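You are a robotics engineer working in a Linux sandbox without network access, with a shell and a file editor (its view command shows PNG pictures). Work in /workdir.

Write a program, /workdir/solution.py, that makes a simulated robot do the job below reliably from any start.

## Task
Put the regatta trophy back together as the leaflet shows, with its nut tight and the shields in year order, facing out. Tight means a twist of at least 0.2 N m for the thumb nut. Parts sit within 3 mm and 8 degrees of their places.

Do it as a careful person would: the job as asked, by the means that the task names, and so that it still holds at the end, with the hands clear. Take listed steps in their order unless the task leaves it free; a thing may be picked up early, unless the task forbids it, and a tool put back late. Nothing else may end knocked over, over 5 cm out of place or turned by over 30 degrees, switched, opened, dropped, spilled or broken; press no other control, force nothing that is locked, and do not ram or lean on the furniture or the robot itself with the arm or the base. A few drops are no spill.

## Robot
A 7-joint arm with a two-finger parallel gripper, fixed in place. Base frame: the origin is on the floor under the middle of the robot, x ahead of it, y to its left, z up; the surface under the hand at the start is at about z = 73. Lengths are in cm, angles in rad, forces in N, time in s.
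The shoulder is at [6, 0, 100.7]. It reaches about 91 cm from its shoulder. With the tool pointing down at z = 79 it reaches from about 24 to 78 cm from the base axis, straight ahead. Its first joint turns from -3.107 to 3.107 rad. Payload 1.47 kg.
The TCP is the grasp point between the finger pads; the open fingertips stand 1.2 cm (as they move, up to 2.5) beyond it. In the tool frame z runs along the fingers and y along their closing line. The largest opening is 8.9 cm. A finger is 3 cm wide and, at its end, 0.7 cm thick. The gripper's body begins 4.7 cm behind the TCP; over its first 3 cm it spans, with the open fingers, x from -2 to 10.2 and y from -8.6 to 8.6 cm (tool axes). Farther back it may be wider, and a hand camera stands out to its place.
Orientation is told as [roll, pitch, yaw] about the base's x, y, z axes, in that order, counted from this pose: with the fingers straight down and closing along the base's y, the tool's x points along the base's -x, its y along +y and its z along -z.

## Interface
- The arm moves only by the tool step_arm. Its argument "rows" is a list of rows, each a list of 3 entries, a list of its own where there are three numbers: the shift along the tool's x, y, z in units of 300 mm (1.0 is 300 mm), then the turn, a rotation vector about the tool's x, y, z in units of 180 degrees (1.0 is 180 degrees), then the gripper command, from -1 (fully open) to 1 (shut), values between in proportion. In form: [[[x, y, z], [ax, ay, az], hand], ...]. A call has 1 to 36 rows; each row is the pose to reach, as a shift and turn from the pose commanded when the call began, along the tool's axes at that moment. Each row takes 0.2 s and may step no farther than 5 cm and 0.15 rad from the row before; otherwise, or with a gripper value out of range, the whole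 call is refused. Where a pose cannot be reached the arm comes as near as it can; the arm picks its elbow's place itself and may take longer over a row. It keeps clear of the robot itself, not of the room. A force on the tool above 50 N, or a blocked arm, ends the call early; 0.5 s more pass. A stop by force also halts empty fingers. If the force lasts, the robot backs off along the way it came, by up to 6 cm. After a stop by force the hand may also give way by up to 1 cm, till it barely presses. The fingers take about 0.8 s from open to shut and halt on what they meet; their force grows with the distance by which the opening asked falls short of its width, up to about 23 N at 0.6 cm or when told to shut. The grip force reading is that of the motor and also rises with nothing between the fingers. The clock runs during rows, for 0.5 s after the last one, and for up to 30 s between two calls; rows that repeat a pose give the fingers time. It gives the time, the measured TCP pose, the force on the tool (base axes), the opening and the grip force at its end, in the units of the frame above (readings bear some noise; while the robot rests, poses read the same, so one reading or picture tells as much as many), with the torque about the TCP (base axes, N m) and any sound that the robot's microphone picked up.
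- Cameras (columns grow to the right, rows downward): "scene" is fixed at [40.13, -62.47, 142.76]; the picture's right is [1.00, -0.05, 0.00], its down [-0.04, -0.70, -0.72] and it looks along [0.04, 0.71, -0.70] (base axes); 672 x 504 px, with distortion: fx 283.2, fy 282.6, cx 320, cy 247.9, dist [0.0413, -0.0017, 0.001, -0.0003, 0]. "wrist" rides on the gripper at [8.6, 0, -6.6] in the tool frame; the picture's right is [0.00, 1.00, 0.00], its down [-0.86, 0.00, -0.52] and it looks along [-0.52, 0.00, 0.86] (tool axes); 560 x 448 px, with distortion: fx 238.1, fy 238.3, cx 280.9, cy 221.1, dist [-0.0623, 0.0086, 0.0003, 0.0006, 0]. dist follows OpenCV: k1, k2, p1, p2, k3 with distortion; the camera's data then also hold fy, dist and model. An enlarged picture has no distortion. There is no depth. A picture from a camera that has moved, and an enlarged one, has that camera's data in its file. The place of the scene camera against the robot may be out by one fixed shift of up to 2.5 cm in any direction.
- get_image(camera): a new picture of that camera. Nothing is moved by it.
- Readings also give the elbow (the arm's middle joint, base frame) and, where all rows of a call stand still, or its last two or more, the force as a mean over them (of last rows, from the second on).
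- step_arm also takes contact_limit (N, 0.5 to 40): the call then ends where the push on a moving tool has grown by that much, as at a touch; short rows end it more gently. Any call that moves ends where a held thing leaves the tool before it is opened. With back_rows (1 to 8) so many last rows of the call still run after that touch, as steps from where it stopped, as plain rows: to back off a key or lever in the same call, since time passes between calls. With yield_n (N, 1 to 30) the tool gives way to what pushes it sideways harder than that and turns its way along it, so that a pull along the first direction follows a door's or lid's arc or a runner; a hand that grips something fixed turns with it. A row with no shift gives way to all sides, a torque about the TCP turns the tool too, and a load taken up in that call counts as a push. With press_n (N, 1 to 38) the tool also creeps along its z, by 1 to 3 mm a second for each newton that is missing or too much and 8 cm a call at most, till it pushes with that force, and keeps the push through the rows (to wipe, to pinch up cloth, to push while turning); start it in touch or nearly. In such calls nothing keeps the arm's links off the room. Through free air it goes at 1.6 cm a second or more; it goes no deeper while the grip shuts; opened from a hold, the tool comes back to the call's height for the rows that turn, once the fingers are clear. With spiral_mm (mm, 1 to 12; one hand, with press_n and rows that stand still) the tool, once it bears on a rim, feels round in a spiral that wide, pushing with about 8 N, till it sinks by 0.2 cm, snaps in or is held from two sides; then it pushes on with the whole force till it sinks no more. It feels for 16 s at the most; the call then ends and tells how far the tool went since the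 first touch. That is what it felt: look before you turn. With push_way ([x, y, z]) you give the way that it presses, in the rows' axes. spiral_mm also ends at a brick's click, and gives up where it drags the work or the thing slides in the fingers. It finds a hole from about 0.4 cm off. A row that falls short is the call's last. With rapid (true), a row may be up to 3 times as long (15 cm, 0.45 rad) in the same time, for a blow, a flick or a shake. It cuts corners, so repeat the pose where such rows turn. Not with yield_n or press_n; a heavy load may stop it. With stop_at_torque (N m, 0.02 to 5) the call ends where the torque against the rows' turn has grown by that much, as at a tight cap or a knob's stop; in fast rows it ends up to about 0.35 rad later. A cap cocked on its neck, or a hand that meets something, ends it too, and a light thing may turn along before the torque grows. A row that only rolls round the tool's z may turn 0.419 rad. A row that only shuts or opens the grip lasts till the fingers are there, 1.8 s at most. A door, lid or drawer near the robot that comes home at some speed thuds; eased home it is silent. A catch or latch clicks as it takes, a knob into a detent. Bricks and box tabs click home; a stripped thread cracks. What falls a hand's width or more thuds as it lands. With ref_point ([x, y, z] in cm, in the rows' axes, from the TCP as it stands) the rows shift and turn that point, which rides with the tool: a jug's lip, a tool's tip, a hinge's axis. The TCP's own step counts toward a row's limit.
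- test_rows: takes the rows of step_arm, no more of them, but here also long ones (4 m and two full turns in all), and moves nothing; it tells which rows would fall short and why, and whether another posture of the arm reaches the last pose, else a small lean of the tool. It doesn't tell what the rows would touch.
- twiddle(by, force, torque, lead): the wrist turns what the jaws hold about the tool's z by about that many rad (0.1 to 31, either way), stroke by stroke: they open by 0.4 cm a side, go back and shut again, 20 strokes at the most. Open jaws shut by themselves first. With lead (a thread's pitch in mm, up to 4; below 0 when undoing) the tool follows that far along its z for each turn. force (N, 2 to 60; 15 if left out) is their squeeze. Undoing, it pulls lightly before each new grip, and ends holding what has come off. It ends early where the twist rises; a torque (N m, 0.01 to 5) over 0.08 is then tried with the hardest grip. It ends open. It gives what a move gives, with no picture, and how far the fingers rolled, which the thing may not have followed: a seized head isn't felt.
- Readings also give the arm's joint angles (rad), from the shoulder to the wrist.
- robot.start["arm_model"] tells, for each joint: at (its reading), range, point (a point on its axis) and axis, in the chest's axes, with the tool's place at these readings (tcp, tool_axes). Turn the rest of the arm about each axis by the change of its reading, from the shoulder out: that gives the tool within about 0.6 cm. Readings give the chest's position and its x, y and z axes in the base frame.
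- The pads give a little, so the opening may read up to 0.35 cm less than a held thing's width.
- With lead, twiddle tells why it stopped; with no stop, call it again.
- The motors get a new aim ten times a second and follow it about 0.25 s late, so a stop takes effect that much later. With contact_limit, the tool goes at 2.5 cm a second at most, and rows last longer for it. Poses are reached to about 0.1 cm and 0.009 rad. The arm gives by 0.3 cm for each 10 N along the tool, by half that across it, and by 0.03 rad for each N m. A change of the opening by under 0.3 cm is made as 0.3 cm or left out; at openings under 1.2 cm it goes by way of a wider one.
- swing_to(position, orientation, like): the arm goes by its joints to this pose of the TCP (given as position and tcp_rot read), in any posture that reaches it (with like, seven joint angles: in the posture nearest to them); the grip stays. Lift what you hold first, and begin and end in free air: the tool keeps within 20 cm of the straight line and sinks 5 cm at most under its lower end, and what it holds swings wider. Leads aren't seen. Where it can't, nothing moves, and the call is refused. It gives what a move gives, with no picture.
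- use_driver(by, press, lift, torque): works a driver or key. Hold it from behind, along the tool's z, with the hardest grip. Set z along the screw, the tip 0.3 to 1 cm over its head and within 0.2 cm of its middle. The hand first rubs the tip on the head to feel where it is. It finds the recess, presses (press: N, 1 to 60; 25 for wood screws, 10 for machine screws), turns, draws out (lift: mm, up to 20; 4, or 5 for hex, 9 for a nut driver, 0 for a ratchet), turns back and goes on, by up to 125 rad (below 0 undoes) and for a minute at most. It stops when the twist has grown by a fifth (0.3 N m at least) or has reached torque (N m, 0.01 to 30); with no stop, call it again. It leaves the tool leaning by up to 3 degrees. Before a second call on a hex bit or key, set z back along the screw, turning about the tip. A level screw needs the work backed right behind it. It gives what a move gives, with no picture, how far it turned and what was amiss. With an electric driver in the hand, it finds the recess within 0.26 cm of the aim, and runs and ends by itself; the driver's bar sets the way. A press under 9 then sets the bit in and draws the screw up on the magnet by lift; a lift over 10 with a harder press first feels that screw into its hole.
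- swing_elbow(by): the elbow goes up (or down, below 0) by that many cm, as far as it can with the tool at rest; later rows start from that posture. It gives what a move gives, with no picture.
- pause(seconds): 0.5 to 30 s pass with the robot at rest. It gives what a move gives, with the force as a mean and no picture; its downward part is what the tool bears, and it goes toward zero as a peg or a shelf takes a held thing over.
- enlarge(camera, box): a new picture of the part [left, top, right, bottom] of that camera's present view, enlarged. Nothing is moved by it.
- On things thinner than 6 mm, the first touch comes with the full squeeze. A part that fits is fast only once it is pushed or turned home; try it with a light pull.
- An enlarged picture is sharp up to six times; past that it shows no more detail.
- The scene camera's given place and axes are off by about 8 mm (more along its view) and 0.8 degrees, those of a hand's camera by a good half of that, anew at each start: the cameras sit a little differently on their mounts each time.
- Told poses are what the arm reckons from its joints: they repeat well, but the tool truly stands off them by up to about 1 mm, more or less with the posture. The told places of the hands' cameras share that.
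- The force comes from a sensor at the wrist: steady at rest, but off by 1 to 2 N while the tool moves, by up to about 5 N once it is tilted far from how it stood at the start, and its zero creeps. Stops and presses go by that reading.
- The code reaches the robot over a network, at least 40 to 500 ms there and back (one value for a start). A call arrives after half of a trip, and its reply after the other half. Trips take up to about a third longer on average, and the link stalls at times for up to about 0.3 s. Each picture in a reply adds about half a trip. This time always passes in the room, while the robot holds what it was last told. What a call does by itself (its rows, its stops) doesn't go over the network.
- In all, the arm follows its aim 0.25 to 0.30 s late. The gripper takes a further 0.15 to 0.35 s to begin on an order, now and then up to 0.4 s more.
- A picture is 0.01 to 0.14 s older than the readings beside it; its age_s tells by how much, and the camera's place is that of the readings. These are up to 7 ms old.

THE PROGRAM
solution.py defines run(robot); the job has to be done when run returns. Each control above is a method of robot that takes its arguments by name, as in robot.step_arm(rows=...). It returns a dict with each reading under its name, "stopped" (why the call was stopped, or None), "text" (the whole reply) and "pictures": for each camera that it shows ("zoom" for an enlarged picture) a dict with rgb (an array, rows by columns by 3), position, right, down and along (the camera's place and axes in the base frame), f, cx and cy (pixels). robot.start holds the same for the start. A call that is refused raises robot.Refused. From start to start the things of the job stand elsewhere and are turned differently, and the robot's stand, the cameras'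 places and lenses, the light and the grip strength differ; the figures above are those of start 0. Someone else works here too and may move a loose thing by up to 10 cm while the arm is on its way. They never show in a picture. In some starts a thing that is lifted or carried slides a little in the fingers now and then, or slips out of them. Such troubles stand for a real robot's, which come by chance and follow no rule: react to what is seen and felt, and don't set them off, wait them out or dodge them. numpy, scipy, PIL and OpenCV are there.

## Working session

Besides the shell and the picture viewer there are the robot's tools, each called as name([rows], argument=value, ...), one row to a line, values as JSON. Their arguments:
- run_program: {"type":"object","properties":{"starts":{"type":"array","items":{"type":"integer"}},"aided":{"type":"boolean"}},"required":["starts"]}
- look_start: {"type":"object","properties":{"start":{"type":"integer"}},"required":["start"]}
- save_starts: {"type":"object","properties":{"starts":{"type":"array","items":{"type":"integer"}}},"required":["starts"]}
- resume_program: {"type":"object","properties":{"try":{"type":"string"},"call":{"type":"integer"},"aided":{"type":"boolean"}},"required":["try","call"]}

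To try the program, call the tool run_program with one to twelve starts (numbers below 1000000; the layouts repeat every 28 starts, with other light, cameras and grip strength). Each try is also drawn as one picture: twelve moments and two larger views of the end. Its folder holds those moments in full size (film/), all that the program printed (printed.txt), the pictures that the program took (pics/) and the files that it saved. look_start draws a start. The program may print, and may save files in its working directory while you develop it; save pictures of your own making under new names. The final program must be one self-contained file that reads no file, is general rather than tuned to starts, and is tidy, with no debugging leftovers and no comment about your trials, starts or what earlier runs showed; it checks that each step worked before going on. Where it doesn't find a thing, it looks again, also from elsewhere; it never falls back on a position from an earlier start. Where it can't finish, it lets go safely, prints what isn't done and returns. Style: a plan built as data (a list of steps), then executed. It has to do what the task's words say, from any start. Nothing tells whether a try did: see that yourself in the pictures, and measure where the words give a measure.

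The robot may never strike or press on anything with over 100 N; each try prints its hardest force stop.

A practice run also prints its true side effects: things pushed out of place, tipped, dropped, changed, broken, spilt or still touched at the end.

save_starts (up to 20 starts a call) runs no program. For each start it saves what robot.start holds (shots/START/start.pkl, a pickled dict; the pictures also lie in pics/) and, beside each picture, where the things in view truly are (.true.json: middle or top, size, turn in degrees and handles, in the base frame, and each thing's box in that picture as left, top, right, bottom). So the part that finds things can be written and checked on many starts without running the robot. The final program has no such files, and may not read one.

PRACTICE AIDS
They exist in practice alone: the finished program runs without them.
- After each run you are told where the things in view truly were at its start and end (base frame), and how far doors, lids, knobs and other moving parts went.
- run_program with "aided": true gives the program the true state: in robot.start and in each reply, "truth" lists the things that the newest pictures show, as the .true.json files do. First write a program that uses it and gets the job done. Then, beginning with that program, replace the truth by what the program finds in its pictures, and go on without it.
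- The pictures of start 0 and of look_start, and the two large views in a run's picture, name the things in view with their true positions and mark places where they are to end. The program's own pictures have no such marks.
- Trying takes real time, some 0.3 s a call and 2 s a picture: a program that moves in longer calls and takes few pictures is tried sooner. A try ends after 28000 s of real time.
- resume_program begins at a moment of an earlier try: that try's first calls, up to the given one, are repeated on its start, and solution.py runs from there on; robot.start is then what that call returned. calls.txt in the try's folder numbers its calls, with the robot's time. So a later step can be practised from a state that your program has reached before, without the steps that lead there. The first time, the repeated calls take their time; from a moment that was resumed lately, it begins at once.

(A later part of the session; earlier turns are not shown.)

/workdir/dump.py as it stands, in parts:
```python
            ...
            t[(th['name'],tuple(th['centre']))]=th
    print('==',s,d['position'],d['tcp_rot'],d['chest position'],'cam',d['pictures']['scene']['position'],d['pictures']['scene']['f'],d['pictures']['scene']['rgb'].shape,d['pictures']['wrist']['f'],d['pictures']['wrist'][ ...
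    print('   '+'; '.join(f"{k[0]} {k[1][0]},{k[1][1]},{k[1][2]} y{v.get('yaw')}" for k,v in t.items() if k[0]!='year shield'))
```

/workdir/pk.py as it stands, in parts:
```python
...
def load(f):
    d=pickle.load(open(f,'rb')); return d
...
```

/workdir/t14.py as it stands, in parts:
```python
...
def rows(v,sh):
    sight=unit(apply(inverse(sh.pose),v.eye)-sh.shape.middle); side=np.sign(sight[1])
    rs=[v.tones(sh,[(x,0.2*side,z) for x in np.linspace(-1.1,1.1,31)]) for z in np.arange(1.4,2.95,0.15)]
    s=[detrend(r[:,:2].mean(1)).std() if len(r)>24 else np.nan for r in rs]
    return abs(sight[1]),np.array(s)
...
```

run_program(starts=[209,210,211,212,213,214,215,216,217,218])

```text
start 209: the program ran to its end; ended at 1127 s after 485 calls; force stops 0; side effects: none; picture: runs/030_start209/film.png
truly, at the start (base frame, cm): trophy plinth middle [42.1, 42.4, 80.2], turned -37.0 degrees; round tier middle [24.7, 51.7, 73.9], turned -43.0 degrees; bell foot middle [32.2, 78.2, 73.8], turned -124.0 degrees; column middle [11.4, 62.9, 74.3], turned -100.0 degrees; sea disc middle [22.9, 60.2, 73.6], turned 53.0 degrees; boat hull middle [21.3, 37.4, 74.3], turned -78.0 degrees; mainsail middle [57.1, 25.9, 83.0], turned -50.0 degrees; jib sail middle [64.2, 17.4, 81.3], turned -50.0 degrees; rudder middle [55.3, 18.7, 76.2], turned -50.0 degrees; year shield middle [46.5, 14.0, 76.0], turned -34.0 degrees; year shield middle [32.5, 23.4, 76.0], turned -34.0 degrees; year shield middle [51.1, 10.9, 76.0], turned -34.0 degrees; year shield middle [41.8, 17.1, 76.0], turned -34.0 degrees; year shield middle [37.2, 20.3, 76.0], turned -34.0 degrees; thumb nut middle [10.9, 55.8, 73.7], turned -34.0 degrees; shield strip middle [41.8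, 17.1, 74.0], turned -34.0 degrees
truly, at the end (base frame, cm): trophy plinth middle [42.1, 42.4, 80.2], turned -37.0 degrees; round tier middle [42.6, 43.0, 77.3], turned 166.0 degrees; bell foot middle [42.5, 43.0, 79.0], turned -61.0 degrees; boat hull middle [41.9, 43.5, 84.9], turned -37.0 degrees; mainsail middle [43.3, 42.4, 91.8], turned -37.0 degrees; jib sail middle [37.0, 47.3, 90.1], turned -37.0 degrees; rudder middle [47.7, 39.2, 85.0], turned -37.0 degrees; year shield middle [32.8, 43.9, 77.4], turned -37.0 degrees; year shield middle [36.1, 41.3, 77.4], turned -37.0 degrees; year shield middle [39.5, 38.8, 77.4], turned -37.0 degrees; year shield middle [42.8, 36.3, 77.4], turned -37.0 degrees; year shield middle [46.2, 33.8, 77.4], turned -37.0 degrees; thumb nut middle [42.6, 42.9, 86.9], turned -166.0 degrees; leaflet middle [54.7, 59.9, 86.3], turned -45.0 degrees; regatta trophy middle [84.3, 50.1, 115.9], turned -45.0 degrees
The trophy is together.

start 210: the program ran to its end; ended at 1080 s after 510 calls; force stops 0; side effects: none; picture: runs/030_start210/film.png
truly, at the start (base frame, cm): trophy plinth middle [38.7, 37.4, 80.2], turned -45.0 degrees; round tier middle [14.0, 34.2, 73.9], turned -10.0 degrees; bell foot middle [22.0, 73.3, 73.8], turned -94.0 degrees; column middle [6.6, 68.5, 74.3], turned -29.0 degrees; sea disc middle [21.9, 58.2, 73.6], turned 7.0 degrees; boat hull middle [4.4, 47.1, 74.3], turned 129.0 degrees; mainsail middle [57.7, 27.0, 83.0], turned -33.0 degrees; jib sail middle [67.0, 20.9, 81.3], turned -33.0 degrees; rudder middle [58.1, 19.5, 76.2], turned -33.0 degrees; year shield middle [33.9, 16.9, 76.0], turned -41.0 degrees; year shield middle [21.2, 27.9, 76.0], turned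 -41.0 degrees; year shield middle [38.2, 13.3, 76.0], turned -41.0 degrees; year shield middle [29.7, 20.6, 76.0], turned -41.0 degrees; year shield middle [25.4, 24.2, 76.0], turned -41.0 degrees; thumb nut middle [25.4, 49.3, 73.7], turned -42.0 degrees; leaflet middle [52.0, 54.8, 86.3], turned -45.0 degrees
truly, at the end (base frame, cm): trophy plinth middle [38.7, 37.4, 80.2], turned -45.0 degrees; round tier middle [39.2, 38.0, 77.3], turned 107.0 degrees; bell foot middle [39.1, 37.9, 79.0], turned 176.0 degrees; boat hull middle [38.6, 38.5, 84.9], turned -45.0 degrees; mainsail middle [39.8, 37.3, 91.8], turned -45.0 degrees; jib sail middle [34.1, 42.9, 90.1], turned -45.0 degrees; rudder middle [43.6, 33.5, 85.0], turned -45.0 degrees; year shield middle [29.6, 40.2, 77.4], turned -45.0 degrees; year shield middle [32.6, 37.2, 77.4], turned -44.0 degrees; year shield middle [35.5, 34.3, 77.4], turned -45.0 degrees; year shield middle [38.5, 31.3, 77.4], turned -44.0 degrees; year shield middle [41.6, 28.4, 77.4], turned -45.0 degrees; thumb nut middle [39.2, 37.9, 86.9], turned 157.0 degrees; shield strip middle [29.7, 20.6, 74.0], turned -41.0 degrees; sail block middle [59.5, 22.2, 75.2], turned -33.0 degrees; leaflet middle [52.0, 54.8, 86.3], turned -45.0 degrees
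the column is not where it was; trying again
The trophy is together.

start 211: the program ran to its end; ended at 892 s after 475 calls; force stops 0; side effects: none; picture: runs/030_start211/film.png
truly, at the start (base frame, cm): trophy plinth middle [39.2, 32.7, 80.2], turned -45.0 degrees; round tier middle [28.7, 54.6, 73.9], turned -71.0 degrees; bell foot middle [22.4, 42.8, 73.8], turned -140.0 degrees; column middle [17.5, 50.7, 74.3], turned 124.0 degrees; sea disc middle [21.5, 30.8, 73.6], turned -85.0 degrees; boat hull middle [3.9, 55.1, 74.3], turned -114.0 degrees; mainsail middle [61.2, 25.3, 83.0], turned -41.0 degrees; jib sail middle [69.6, 18.0, 81.3], turned -41.0 degrees; rudder middle [60.6, 17.9, 76.2], turned -41.0 degrees; year shield middle [44.0, 3.8, 76.0], turned -52.0 degrees; year shield middle [33.7, 17.0, 76.0], turned -52.0 degrees; year shield middle [47.5, -0.6, 76.0], turned -52.0 degrees; year shield middle [40.6, 8.2, 76.0], turned -52.0 degrees; year shield middle [37.1, 12.6, 76.0], turned -52.0 degrees; thumb nut middle [12.9, 32.4, 73.7], turned -150.0 degrees; shield strip middle [40.6, 8.2, 74.0], turned -52.0 degrees
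truly, at the end (base frame, cm): trophy plinth middle [39.2, 32.7, 80.2], turned -45.0 degrees; round tier middle [39.6, 33.2, 77.3], turned -144.0 degrees; bell foot middle [39.6, 33.1, 79.0], turned 157.0 degrees; boat hull middle [39.1, 33.8, 84.9], turned -46.0 degrees; mainsail middle [40.3, 32.6, 91.8], turned -46.0 degrees; jib sail middle [34.7, 38.3, 90.1], turned -46.0 degrees; rudder middle [44.1, 28.7, 85.0], turned -45.0 degrees; year shield middle [30.0, 35.5, 77.4], turned -45.0 degrees; year shield middle [33.1, 32.5, 77.4], turned -45.0 degrees; year shield middle [36.0, 29.6, 77.4], turned -44.0 degrees; year shield middle [38.9, 26.5, 77.4], turned -45.0 degrees; year shield middle [41.9, 23.6, 77.4], turned -45.0 degrees; thumb nut middle [39.6, 33.2, 86.9], turned 168.0 degrees; leaflet middle [55.6, 51.3, 86.3], turned -45.0 degrees
The trophy is together.

start 212: the program ran to its end; ended at 1060 s after 512 calls; force stops 0; side effects: none; picture: runs/030_start212/film.png
truly, at the start (base frame, cm): trophy plinth middle [49.9, 43.0, 80.2], turned -47.0 degrees; round tier middle [31.9, 56.5, 73.9], turned 52.0 degrees; bell foot middle [25.3, 69.0, 73.8], turned -80.0 degrees; column middle [40.8, 66.1, 74.3], turned -103.0 degrees; sea disc middle [12.9, 68.7, 73.6], turned -126.0 degrees; boat hull middle [19.4, 47.1, 74.3], turned -15.0 degrees; mainsail middle [62.7, 27.6, 83.0], turned -45.0 degrees; jib sail middle [70.5, 19.7, 81.3], turned -45.0 degrees; rudder middle [61.5, 20.3, 76.2], turned -45.0 degrees; year shield middle [48.4, 20.0, 76.0], turned -44.0 degrees; year shield middle [36.3, 31.7, 76.0], turned -44.0 degrees; year shield middle [52.4, 16.1, 76.0], turned -44.0 degrees; year shield middle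 [44.4, 23.9, 76.0], turned -44.0 degrees; year shield middle [40.4, 27.8, 76.0], turned -44.0 degrees; thumb nut middle [41.7, 17.2, 73.7], turned 25.0 degrees; shield strip middle [44.4, 23.9, 74.0], turned -44.0 degrees
truly, at the end (base frame, cm): trophy plinth middle [49.9, 43.0, 80.2], turned -47.0 degrees; round tier middle [50.4, 43.5, 77.3], turned -108.0 degrees; bell foot middle [50.5, 43.5, 79.0], turned 121.0 degrees; column middle [50.4, 43.4, 81.1], turned -125.0 degrees; sea disc middle [50.5, 43.4, 83.0], turned -104.0 degrees; boat hull middle [49.9, 44.1, 84.9], turned -47.0 degrees; mainsail middle [51.0, 42.8, 91.8], turned -47.0 degrees; jib sail middle [45.6, 48.7, 90.1], turned -47.0 degrees; rudder middle [54.7, 38.9, 85.0], turned -47.0 degrees; year shield middle [40.8, 46.1, 77.4], turned -47.0 degrees; year shield middle [43.7, 42.9, 77.4], turned -48.0 degrees; year shield middle [46.7, 40.0, 77.4], turned -47.0 degrees; year shield middle [49.6, 36.9, 77.4], turned -47.0 degrees; year shield middle [52.3, 33.8, 77.4], turned -48.0 degrees; thumb nut middle [50.4, 43.5, 86.9], turned -70.0 degrees; shield strip middle [44.4, 23.9, 74.0], turned -44.0 degrees
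The trophy is together.

start 213: the program ran to its end; ended at 1138 s after 585 calls; force stops 0; side effects: none; picture: runs/030_start213/film.png
truly, at the start (base frame, cm): trophy plinth middle [50.7, 44.8, 80.2], turned -46.0 degrees; round tier middle [33.1, 61.6, 73.9], turned 43.0 degrees; bell foot middle [34.8, 39.0, 73.8], turned -175.0 degrees; column middle [29.7, 32.2, 74.3], turned 134.0 degrees; sea disc middle [11.7, 62.5, 73.6], turned 9.0 degrees; boat hull middle [20.5, 46.4, 74.3], turned -58.0 degrees; mainsail middle [64.9, 30.2, 83.0], turned -27.0 degrees; jib sail middle [74.8, 25.2, 81.3], turned -27.0 degrees; rudder middle [66.0, 22.9, 76.2], turned -27.0 degrees; year shield middle [51.0, 17.0, 76.0], turned -59.0 degrees; year shield middle [42.5, 31.4, 76.0], turned -59.0 degrees; year shield middle [53.8, 12.2, 76.0], turned -59.0 degrees; year shield middle [48.2, 21.8, 76.0], turned -59.0 degrees; year shield middle [45.3, 26.6, 76.0], turned -59.0 degrees; thumb nut middle [21.2, 73.3, 73.7], turned -169.0 degrees; shield strip middle [48.2, 21.8, 74.0], turned -59.0 degrees
truly, at the end (base frame, cm): trophy plinth middle [50.7, 44.8, 80.2], turned -46.0 degrees; round tier middle [51.3, 45.3, 77.3], turned 132.0 degrees; bell foot middle [51.3, 45.3, 79.0], turned -41.0 degrees; column middle [51.3, 45.3, 81.1], turned -91.0 degrees; sea disc middle [51.3, 45.3, 83.0], turned -37.0 degrees; boat hull middle [50.7, 45.9, 84.9], turned -45.0 degrees; mainsail middle [51.9, 44.7, 91.8], turned -45.0 degrees; jib sail middle [46.3, 50.4, 90.1], turned -46.0 degrees; rudder middle [55.7, 40.9, 85.0], turned -46.0 degrees; year shield middle [41.7, 47.7, 77.4], turned -45.0 degrees; year shield middle [44.7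, 44.7, 77.4], turned -46.0 degrees; year shield middle [47.5, 41.6, 77.4], turned -46.0 degrees; year shield middle [50.3, 38.6, 77.4], turned -46.0 degrees; year shield middle [53.3, 35.5, 77.4], turned -46.0 degrees; thumb nut middle [51.3, 45.3, 86.9], turned 146.0 degrees; leaflet middle [62.6, 58.4, 86.3], turned -45.0 degrees
the thumb nut has slipped out of the fingers; trying again
the thumb nut has slipped out of the fingers; trying again
the rudder has slipped out of the fingers; trying again
The trophy is together.

start 214: the program ran to its end; ended at 1170 s after 534 calls; force stops 0; side effects: none; picture: runs/030_start214/film.png
truly, at the start (base frame, cm): trophy plinth middle [53.3, 46.6, 80.2], turned 122.0 degrees; round tier middle [30.8, 63.9, 73.9], turned -138.0 degrees; bell foot middle [42.7, 65.8, 73.8], turned -42.0 degrees; column middle [42.6, 40.2, 74.3], turned -170.0 degrees; sea disc middle [23.6, 71.4, 73.6], turned 113.0 degrees; boat hull middle [25.0, 57.5, 74.3], turned -42.0 degrees; mainsail middle [64.6, 27.0, 83.0], turned -40.0 degrees; jib sail middle [73.1, 19.9, 81.3], turned -40.0 degrees; rudder middle [64.1, 19.6, 76.2], turned -40.0 degrees; year shield middle [56.4, 15.9, 76.0], turned -35.0 degrees; year shield middle [42.6, 25.5, 76.0], turned -35.0 degrees; year shield middle [61.0, 12.8, 76.0], turned -35.0 degrees; year shield middle [51.8, 19.1, 76.0], turned -35.0 degrees; year shield middle [47.2, 22.3, 76.0], turned -35.0 degrees; thumb nut middle [38.7, 33.7, 73.7], turned -174.0 degrees
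truly, at the end (base frame, cm): trophy plinth middle [53.3, 46.6, 80.2], turned 122.0 degrees; round tier middle [52.7, 46.3, 77.3], turned -126.0 degrees; bell foot middle [52.8, 46.3, 79.0], turned -35.0 degrees; column middle [52.7, 46.3, 81.1], turned -160.0 degrees; sea disc middle [52.8, 46.3, 83.0], turned -58.0 degrees; boat hull middle [53.2, 45.5, 84.9], turned 122.0 degrees; mainsail middle [52.3, 47.0, 91.8], turned 122.0 degrees; jib sail middle [56.5, 40.2, 90.1], turned 122.0 degrees; rudder middle [49.4, 51.6, 85.0], turned 121.0 degrees; year shield middle [61.6, 41.8, 77.4], turned 121.0 degrees; year shield middle [59.3, 45.4, 77.4], turned 121.0 degrees; year shield middle [57.1, 49.0, 77.4], turned 122.0 degrees; year shield middle [55.0, 52.5, 77.4], turned 122.0 degrees; year shield middle [52.7, 56.1, 77.4], turned 122.0 degrees; thumb nut middle [52.7, 46.2, 86.9], turned -106.0 degrees; leaflet middle [66.2, 61.9, 86.3], turned -45.0 degrees
The trophy is together.

start 215: the program ran to its end; ended at 962 s after 501 calls; force stops 0; side effects: none; picture: runs/030_start215/film.png
truly, at the start (base frame, cm): trophy plinth middle [38.7, 50.1, 80.2], turned -31.0 degrees; round tier middle [21.4, 60.3, 73.9], turned 99.0 degrees; bell foot middle [8.3, 64.6, 73.8], turned 43.0 degrees; column middle [18.6, 68.1, 74.3], turned -18.0 degrees; sea disc middle [8.0, 79.8, 73.6], turned -53.0 degrees; boat hull middle [3.7, 58.1, 74.3], turned -48.0 degrees; mainsail middle [61.7, 36.7, 83.0], turned -57.0 degrees; jib sail middle [67.6, 27.3, 81.3], turned -57.0 degrees; rudder middle [59.0, 29.8, 76.2], turned -57.0 degrees; year shield middle [47.3, 19.1, 76.0], turned -40.0 degrees; year shield middle [34.4, 29.9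, 76.0], turned -40.0 degrees; year shield middle [51.6, 15.6, 76.0], turned -40.0 degrees; year shield middle [43.0, 22.7, 76.0], turned -40.0 degrees; year shield middle [38.7, 26.3, 76.0], turned -40.0 degrees; thumb nut middle [46.9, 29.4, 73.7], turned 80.0 degrees; shield strip middle [43.0, 22.7, 74.0], turned -40.0 degrees
truly, at the end (base frame, cm): trophy plinth middle [38.7, 50.1, 80.2], turned -31.0 degrees; round tier middle [39.1, 50.7, 77.3], turned -136.0 degrees; bell foot middle [39.1, 50.7, 79.0], turned -99.0 degrees; column middle [39.0, 50.7, 81.1], turned 62.0 degrees; sea disc middle [39.1, 50.7, 83.0], turned -56.0 degrees; boat hull middle [38.4, 51.1, 84.9], turned -31.0 degrees; mainsail middle [39.9, 50.2, 91.8], turned -31.0 degrees; jib sail middle [33.1, 54.3, 90.1], turned -31.0 degrees; rudder middle [44.6, 47.4, 85.0], turned -30.0 degrees; year shield middle [29.2, 50.4, 77.4], turned -31.0 degrees; year shield middle [32.9, 48.5, 77.4], turned -31.0 degrees; year shield middle [36.4, 46.2, 77.4], turned -31.0 degrees; year shield middle [40.1, 44.1, 77.4], turned -31.0 degrees; year shield middle [43.7, 42.0, 77.4], turned -31.0 degrees; thumb nut middle [39.1, 50.7, 86.9], turned 14.0 degrees; leaflet middle [54.3, 64.6, 86.3], turned -46.0 degrees
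the column is not where it was; trying again
The trophy is together.

start 216: the program ran to its end; ended at 916 s after 471 calls; force stops 0; side effects: none; picture: runs/030_start216/film.png
truly, at the start (base frame, cm): trophy plinth middle [41.7, 48.4, 80.2], turned -39.0 degrees; round tier middle [28.0, 74.9, 73.9], turned 140.0 degrees; bell foot middle [13.8, 66.5, 73.8], turned 27.0 degrees; column middle [18.6, 58.1, 74.3], turned -26.0 degrees; sea disc middle [27.1, 64.1, 73.6], turned 30.0 degrees; boat hull middle [13.9, 49.1, 74.3], turned 126.0 degrees; mainsail middle [60.3, 30.2, 83.0], turned -42.0 degrees; jib sail middle [68.6, 22.8, 81.3], turned -42.0 degrees; rudder middle [59.6, 22.8, 76.2], turned -42.0 degrees; year shield middle [51.2, 18.5, 76.0], turned -48.0 degrees; year shield middle [40.0, 31.0, 76.0], turned -48.0 degrees; year shield middle [54.9, 14.3, 76.0], turned -48.0 degrees; year shield middle [47.5, 22.7, 76.0], turned -48.0 degrees; year shield middle [43.8, 26.8, 76.0], turned -48.0 degrees; thumb nut middle [20.2, 68.9, 73.7], turned -64.0 degrees; shield strip middle [47.5, 22.7, 74.0], turned -48.0 degrees
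truly, at the end (base frame, cm): trophy plinth middle [41.7, 48.4, 80.2], turned -39.0 degrees; round tier middle [42.2, 48.9, 77.3], turned -12.0 degrees; bell foot middle [42.2, 48.9, 79.0], turned 119.0 degrees; column middle [42.2, 49.0, 81.1], turned -108.0 degrees; sea disc middle [42.3, 48.9, 83.0], turned -79.0 degrees; boat hull middle [41.6, 49.4, 84.9], turned -39.0 degrees; mainsail middle [42.9, 48.2, 91.8], turned -39.0 degrees; jib sail middle [36.7, 53.3, 90.1], turned -39.0 degrees; rudder middle [47.1, 44.8, 85.0], turned -39.0 degrees; year shield middle [32.4, 50.3, 77.4], turned -39.0 degrees; year shield middle [35.6, 47.6, 77.4], turned -39.0 degrees; year shield middle [38.9, 44.9, 77.4], turned -39.0 degrees; year shield middle [42.3, 42.3, 77.4], turned -39.0 degrees; year shield middle [45.4, 39.5, 77.4], turned -39.0 degrees; thumb nut middle [42.2, 48.9, 86.9], turned 162.0 degrees
The trophy is together.

start 217: the program ran to its end; ended at 940 s after 479 calls; force stops 0; side effects: none; picture: runs/030_start217/film.png
truly, at the start (base frame, cm): trophy plinth middle [38.7, 47.5, 80.2], turned 142.0 degrees; round tier middle [18.7, 67.1, 73.9], turned 144.0 degrees; bell foot middle [23.7, 57.7, 73.8], turned -4.0 degrees; column middle [17.4, 54.6, 74.3], turned -116.0 degrees; sea disc middle [19.5, 44.4, 73.6], turned 166.0 degrees; boat hull middle [5.7, 55.5, 74.3], turned -50.0 degrees; mainsail middle [57.0, 28.9, 83.0], turned -33.0 degrees; jib sail middle [66.4, 22.9, 81.3], turned -33.0 degrees; rudder middle [57.5, 21.5, 76.2], turned -33.0 degrees; year shield middle [47.8, 15.0, 76.0], turned -40.0 degrees; year shield middle [34.9, 25.7, 76.0], turned -40.0 degrees; year shield middle [52.1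, 11.4, 76.0], turned -40.0 degrees; year shield middle [43.5, 18.5, 76.0], turned -40.0 degrees; year shield middle [39.2, 22.1, 76.0], turned -40.0 degrees; thumb nut middle [27.6, 65.3, 73.7], turned -174.0 degrees; shield strip middle [43.5, 18.5, 74.0], turned -40.0 degrees
truly, at the end (base frame, cm): trophy plinth middle [38.7, 47.5, 80.2], turned 142.0 degrees; boat hull middle [38.9, 46.5, 84.9], turned 141.0 degrees; mainsail middle [37.6, 47.6, 91.8], turned 141.0 degrees; jib sail middle [43.8, 42.6, 90.1], turned 141.0 degrees; rudder middle [33.3, 50.9, 85.0], turned 141.0 degrees; year shield middle [48.0, 45.9, 77.4], turned 142.0 degrees; year shield middle [44.8, 48.5, 77.4], turned 142.0 degrees; year shield middle [41.4, 51.1, 77.4], turned 142.0 degrees; year shield middle [38.1, 53.5, 77.4], turned 142.0 degrees; year shield middle [34.9, 56.2, 77.4], turned 142.0 degrees; thumb nut middle [38.3, 47.0, 86.9], turned -149.0 degrees; leaflet middle [54.7, 58.6, 86.3], turned -44.0 degrees
The trophy is together.

start 218: the program ran to its end; ended at 1121 s after 490 calls; force stops 0; side effects: none; picture: runs/030_start218/film.png
truly, at the start (base frame, cm): trophy plinth middle [32.8, 54.2, 80.2], turned -41.0 degrees; round tier middle [7.2, 56.4, 73.9], turned -146.0 degrees; bell foot middle [12.8, 47.4, 73.8], turned 87.0 degrees; column middle [4.9, 70.8, 74.3], turned 142.0 degrees; sea disc middle [16.5, 68.6, 73.6], turned -136.0 degrees; boat hull middle [-0.6, 76.9, 74.3], turned 45.0 degrees; mainsail middle [48.8, 40.8, 83.0], turned -49.0 degrees; jib sail middle [56.1, 32.4, 81.3], turned -49.0 degrees; rudder middle [47.2, 33.5, 76.2], turned -49.0 degrees; year shield middle [31.0, 23.2, 76.0],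 turned -42.0 degrees; year shield middle [18.6, 34.5, 76.0], turned -42.0 degrees; year shield middle [35.1, 19.4, 76.0], turned -42.0 degrees; year shield middle [26.9, 26.9, 76.0], turned -42.0 degrees; year shield middle [22.7, 30.7, 76.0], turned -42.0 degrees; thumb nut middle [34.4, 34.1, 73.7], turned 89.0 degrees
truly, at the end (base frame, cm): trophy plinth middle [32.8, 54.2, 80.2], turned -41.0 degrees; round tier middle [33.2, 54.8, 77.3], turned 128.0 degrees; bell foot middle [33.2, 54.8, 79.0], turned 26.0 degrees; column middle [33.3, 54.7, 81.1], turned 123.0 degrees; sea disc middle [33.2, 54.7, 83.0], turned 93.0 degrees; boat hull middle [32.6, 55.2, 84.9], turned -40.0 degrees; mainsail middle [34.0, 54.2, 91.8], turned -40.0 degrees; jib sail middle [27.9, 59.3, 90.1], turned -40.0 degrees; rudder middle [38.1, 50.7, 85.0], turned -40.0 degrees; year shield middle [23.6, 56.4, 77.4], turned -41.0 degrees; year shield middle [26.7, 53.5, 77.4], turned -41.0 degrees; year shield middle [29.9, 50.8, 77.4], turned -42.0 degrees; year shield middle [33.0, 48.1, 77.4], turned -42.0 degrees; year shield middle [36.1, 45.3, 77.4], turned -41.0 degrees; thumb nut middle [33.3, 54.7, 86.9], turned -45.0 degrees; leaflet middle [47.5, 66.3, 86.3], turned -45.0 degrees
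The trophy is together.
```

```bash
cd /workdir; ls runs/030_start213 runs/030_start213/film; ls runs/030_start213/pics | tail -5; tail -5 runs/030_start213/calls.txt | cut -c1-250; cat runs/030_start213/printed.txt | cut -c1-200
```

```text
runs/030_start213:
calls.txt
film
film.png
pics
printed.txt
solution.py

runs/030_start213/film:
00_0s.png
01_52s.png
02_75s.png
03_133s.png
04_187s.png
05_263s.png
06_326s.png
07_455s.png
08_630s.png
09_875s.png
10_973s.png
11_1138s.png
630_zoom.png
634_zoom.json
634_zoom.png
638_zoom.json
638_zoom.png
581 1129.3 s enlarge
582 1133.0 s swing_to
583 1136.3 s swing_to
584 1137.4 s step_arm
585 1137.5 s enlarge
the thumb nut has slipped out of the fingers; trying again
the thumb nut has slipped out of the fingers; trying again
the rudder has slipped out of the fingers; trying again
The trophy is together.
```

View /workdir/runs/030_start213/film.png

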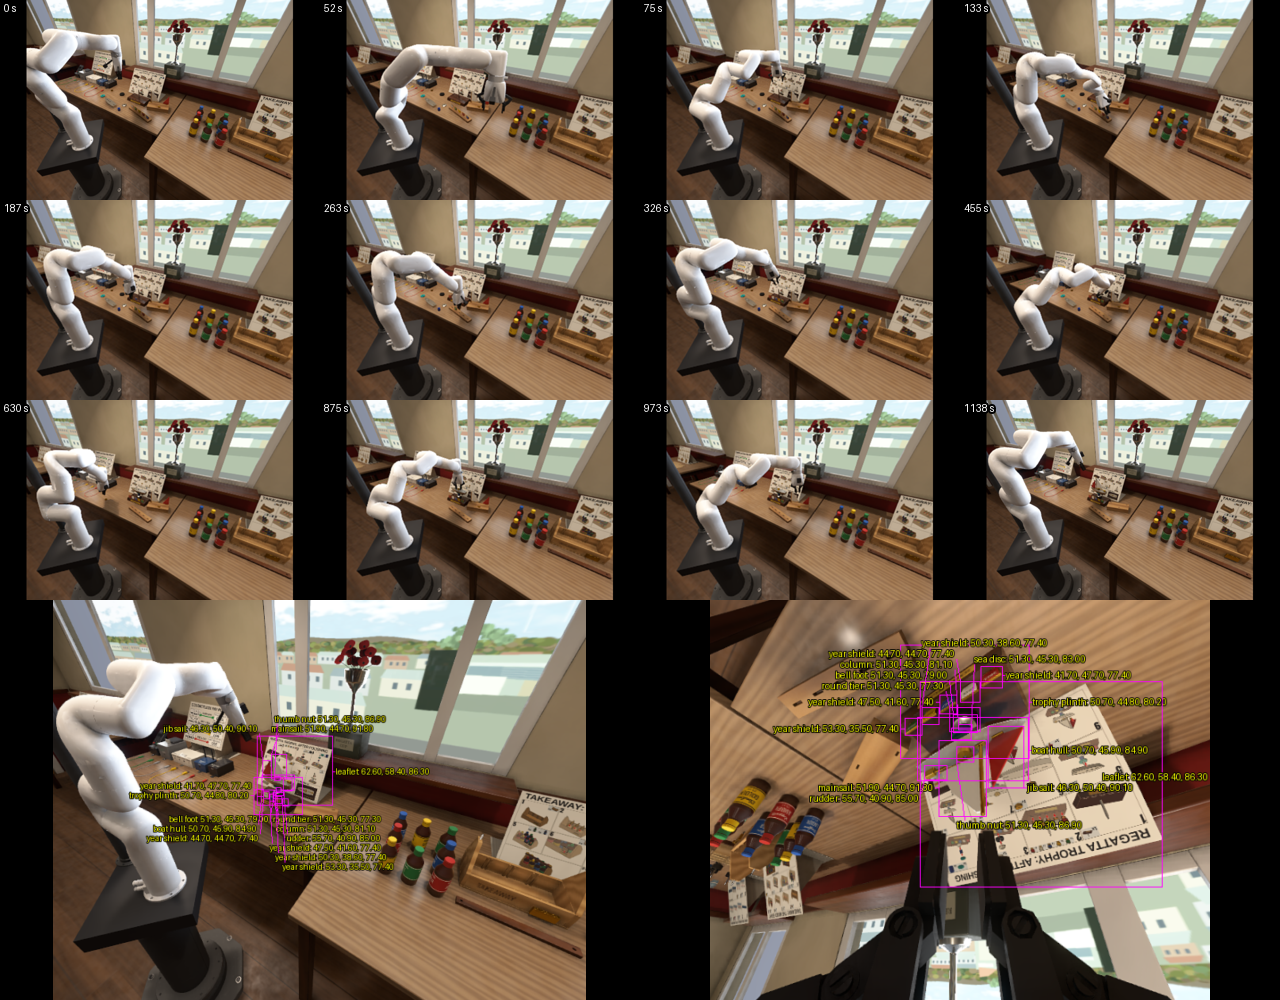

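```bash
cd /workdir; cat runs/030_start213/pics/638_zoom.json | head -c 900; echo; cat > rows.py <<'EOF'
"""rows.py RUN start:x,y,yaw ... -> tmp/rows.png: the best late frontal view of the shield row in each try"""
import sys, json, glob, re, numpy as np, cv2
run = sys.argv[1]; tiles = []
for arg in sys.argv[2:]:
    start, rest = arg.split(":"); x, y, yaw = map(float, rest.split(",")); a = np.radians(yaw)
    ex, ey, ez = np.array([np.cos(a), np.sin(a), 0]), np.array([-np.sin(a), np.cos(a), 0]), np.array([0, 0, 1.])
    mid = np.array([x, y, 78.0]) - 4.5 * ey
    quad = np.array([mid + sx * 11.5 * ex + sz * 2.8 * ez for sx, sz in ((-1, 1), (1, 1), (1, -1), (-1, -1))])
    files = sorted(glob.glob(f"runs/{run}_start{start}/pics/*_zoom.json")); best = []
    for i, f in enumerate(files):
        c = json.load(open(f)); c = c.get("camera", c)
        P, R = np.array(c["position"]), np.array([c["right"], c["down"], c["along"]])
        q = (quad - P) @ R.T
        if (q[:, 2] < 5).any() or (P - mid) @ -ey <= 0: continue
        px = q[:, :2] / q[:, 2:] * c["f"] + (c["cx"], c["cy"])
        if px.min() < -5 or px[:, 0].max() > 565 or px[:, 1].max() > 453: continue
        best.append((cv2.contourArea(px.astype(np.float32)), i / len(files), f, px))
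    late = [b for b in best if b[1] > 0.35]
    area, when, f, px = max(late, key=lambda b: b[0])
    im = cv2.imread(f.replace(".json", ".png"))
    H = cv2.getPerspectiveTransform(px.astype(np.float32), np.float32([(0, 0), (575, 0), (575, 140), (0, 140)]))
    t = cv2.warpPerspective(im, H, (575, 140), flags=cv2.INTER_CUBIC)
    t = (np.clip(t / np.percentile(t, 99), 0, 1) ** 0.75 * 255).astype(np.uint8)
    cv2.putText(t, f"{start} {f[-13:-10]}", (2, 12), 0, 0.45, (0, 255, 255), 1); tiles.append(t)
tiles += [0 * tiles[0]] * (len(tiles) % 2)
cv2.imwrite("tmp/rows.png", np.vstack([np.hstack(tiles[i:i + 2]) for i in range(0, len(tiles), 2)]))
EOF
python rows.py 030 209:42.1,42.4,-37 210:38.7,37.4,-45 211:39.2,32.7,-45 212:49.9,43,-47 213:50.7,44.8,-46 214:53.3,46.6,122 215:38.7,50.1,-31 216:41.7,48.4,-39 217:38.7,47.5,142 218:32.8,54.2,-41
```

```text
{"position": [28.13, 40.45, 115.25], "right": [-0.1843, 0.9829, 0.0001], "down": [0.6144, 0.1151, 0.7806], "along": [0.7672, 0.1439, -0.6251], "f": 482.6, "cx": 274.7, "cy": 389.8, "age_s": 0.018}Traceback (most recent call last):
  File "/workdir/rows.py", line 19, in <module>
    area, when, f, px = max(late, key=lambda b: b[0])
                        ~~~^^^^^^^^^^^^^^^^^^^^^^^^^^
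ValueError: max() iterable argument is empty
```

```bash
cd /workdir; python -c "
import cv2,glob
for f in sorted(glob.glob('runs/030_start213/pics/*.png'))[10:14]: print(f, cv2.imread(f).shape)
print(len(glob.glob('runs/030_start213/pics/*.png')))"; sed -i 's/px\[:, 0\].max() > 565 or px\[:, 1\].max() > 453/(px.max(0) > np.array(cv2.imread(f.replace(".json", ".png")).shape[1::-1]) + 5).any()/; s/if b\[1\] > 0.35/if b[1] > 0.25/' rows.py; python rows.py 030 209:42.1,42.4,-37 210:38.7,37.4,-45 211:39.2,32.7,-45 212:49.9,43,-47 213:50.7,44.8,-46 214:53.3,46.6,122 215:38.7,50.1,-31 216:41.7,48.4,-39 217:38.7,47.5,142 218:32.8,54.2,-41
```

```text
runs/030_start213/pics/038_zoom.png (445, 560, 3)
runs/030_start213/pics/042_zoom.png (445, 560, 3)
runs/030_start213/pics/047_zoom.png (445, 560, 3)
runs/030_start213/pics/051_zoom.png (445, 560, 3)
168
```

View /workdir/tmp/rows.png

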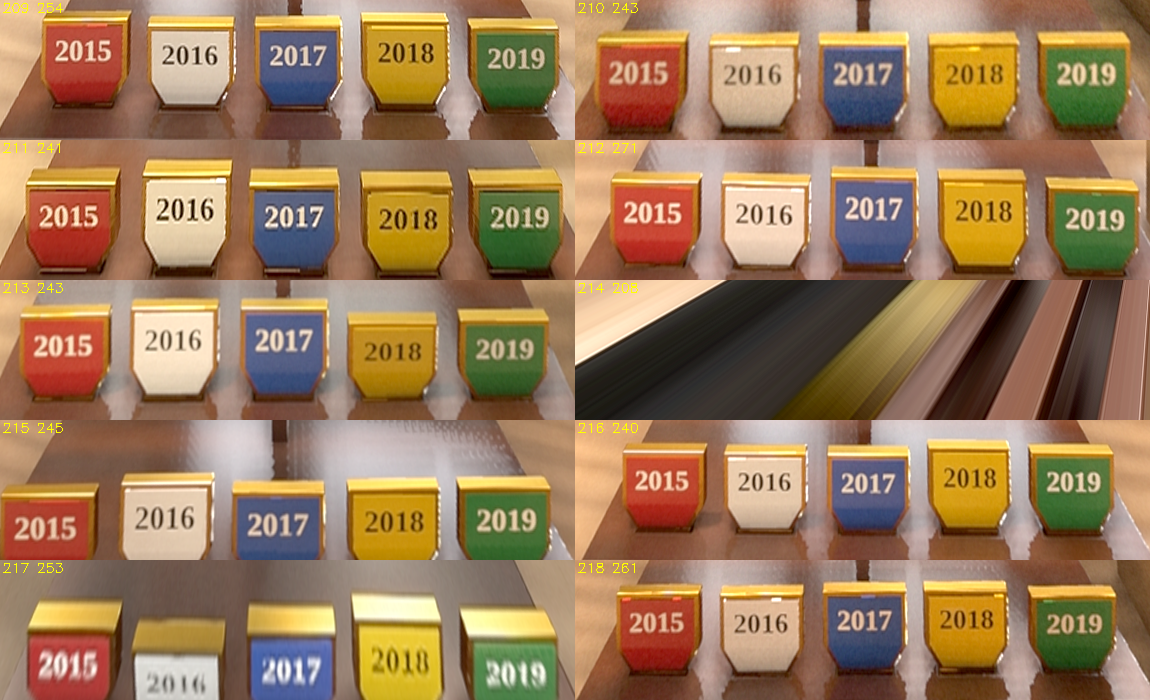

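```bash
cd /workdir; ls runs/030_start214/pics | grep png | awk -F_ '$1>215 && $1<300' | tr '\n' ' '; python - <<'EOF'
import cv2, glob, numpy as np
fs=[f for f in sorted(glob.glob('runs/030_start214/pics/*.png')) if 225<int(f.split('/')[-1][:3])<290][-16:]
ims=[]
for f in fs:
    im=cv2.resize(cv2.imread(f),(300,240)); cv2.putText(im,f.split('/')[-1],(2,12),0,0.45,(0,255,255),1); ims.append(im)
ims+= [0*ims[0]]*(-len(ims)%4)
cv2.imwrite('tmp/m.png',np.vstack([np.hstack(ims[i:i+4]) for i in range(0,len(ims),4)]))
EOF
```

```text
221_zoom.png 229_zoom.png 230_wrist.png 231_zoom.png 234_zoom.png 237_zoom.png 244_zoom.png 247_zoom.png 248_zoom.png 254_zoom.png 260_zoom.png 265_zoom.png 271_zoom.png 276_wrist.png 277_zoom.png 282_zoom.png 285_zoom.png 289_zoom.png 292_zoom.png 293_zoom.png 
```

View /workdir/tmp/m.png

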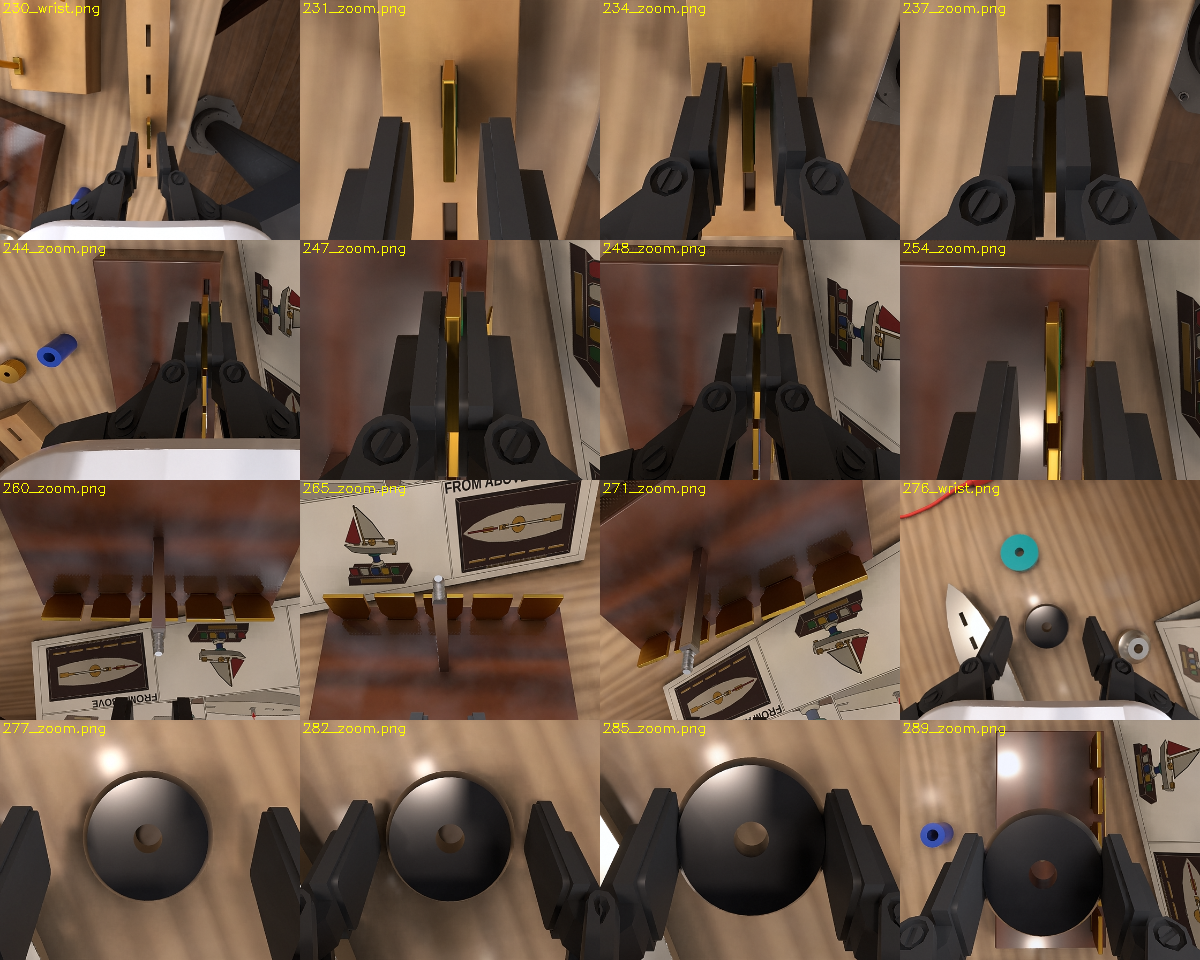

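```bash
cd /workdir; ls tmp | head -80; ls pics | head; ls old
```

```text
a.png
a.txt
b.png
b.txt
b0.txt
b1.txt
e1.py
edit1.py
edit2.py
edit3.py
f0.txt
f1.txt
l122.png
l125.png
l127.png
land0.pkl
land1.pkl
lanr0.pkl
lanr1.pkl
lay.png
lay.py
lay1.png
lay10.png
lay12.png
lay17.png
lay18.png
lay21.png
lay23.png
lay4.png
lay8.png
m.png
m0.npy
m0.png
m1.png
m10.txt
m2.png
m3.png
m3.txt
mock0
mock10
mock12
mock18
mock18.txt
mock2.txt
mock3
mock4
mock5
o10.png
o11.png
o122.png
o125.png
o127.png
o13.png
o14.png
o7.png
o9.png
rows.png
s0.png
s1.png
s2.png
s3.png
s4.png
s5.png
sol_dev.py
spic0.png
spic1.png
spic2.png
spic3.png
sw.py
szoom0.png
szoom1.png
szoom2.png
szoom3.png
t6.txt
turn0.pkl
turn1.pkl
turnb0.pkl
turnb1.pkl
v.png
x1.txt
dev_run_014.py
lib_v0.py
src_014
src_run017
src_run018
src_run019
src_run021
src_run023
src_run030
src_v0
```

```bash
cd /workdir; cat > leaf.py <<'EOF'
import json, glob, numpy as np, cv2
best=[]
for start,(x,y,yaw) in {209:(54.7,59.9,-45),210:(52.0,54.8,-45),211:(55.6,51.3,-45),213:(62.6,58.4,-45),214:(66.2,61.9,-45),215:(54.3,64.6,-46),217:(54.7,58.6,-44),218:(47.5,66.3,-45)}.items():
    a=np.radians(yaw); ex,ey,ez=np.array([np.cos(a),np.sin(a),0]),np.array([-np.sin(a),np.cos(a),0]),np.array([0,0,1.])
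    o=np.array([x,y,73.0])-9.6*ey; up=(15.1*ey+26.5*ez)
    quad=np.array([o-22*ex+up*1.03,o+22*ex+up*1.03,o+22*ex-0.03*up,o-22*ex-0.03*up])
    for f in glob.glob(f'runs/030_start{start}/pics/*.json'):
        c=json.load(open(f)); P,R=np.array(c['position']),np.array([c['right'],c['down'],c['along']])
        q=(quad-P)@R.T
        if (q[:,2]<5).any(): continue
        px=q[:,:2]/q[:,2:]*c['f']+(c['cx'],c['cy'])
        if px.min()<-20 or px[:,0].max()>580 or px[:,1].max()>465: continue
        best.append((cv2.contourArea(px.astype(np.float32)),f,px))
best.sort(key=lambda b:-b[0]); out=[]
for area,f,px in best[:2]:
    print(area,f); im=cv2.imread(f.replace('.json','.png'))
    H=cv2.getPerspectiveTransform(px.astype(np.float32),np.float32([(0,0),(880,0),(880,640),(0,640)]))
    out.append(cv2.warpPerspective(im,H,(880,640),flags=cv2.INTER_CUBIC))
cv2.imwrite('tmp/m.png',np.hstack(out))
EOF
python leaf.py
```

```text
51759.62468190584 runs/030_start210/pics/000_wrist.json
23399.657663323538 runs/030_start211/pics/000_scene.json
```

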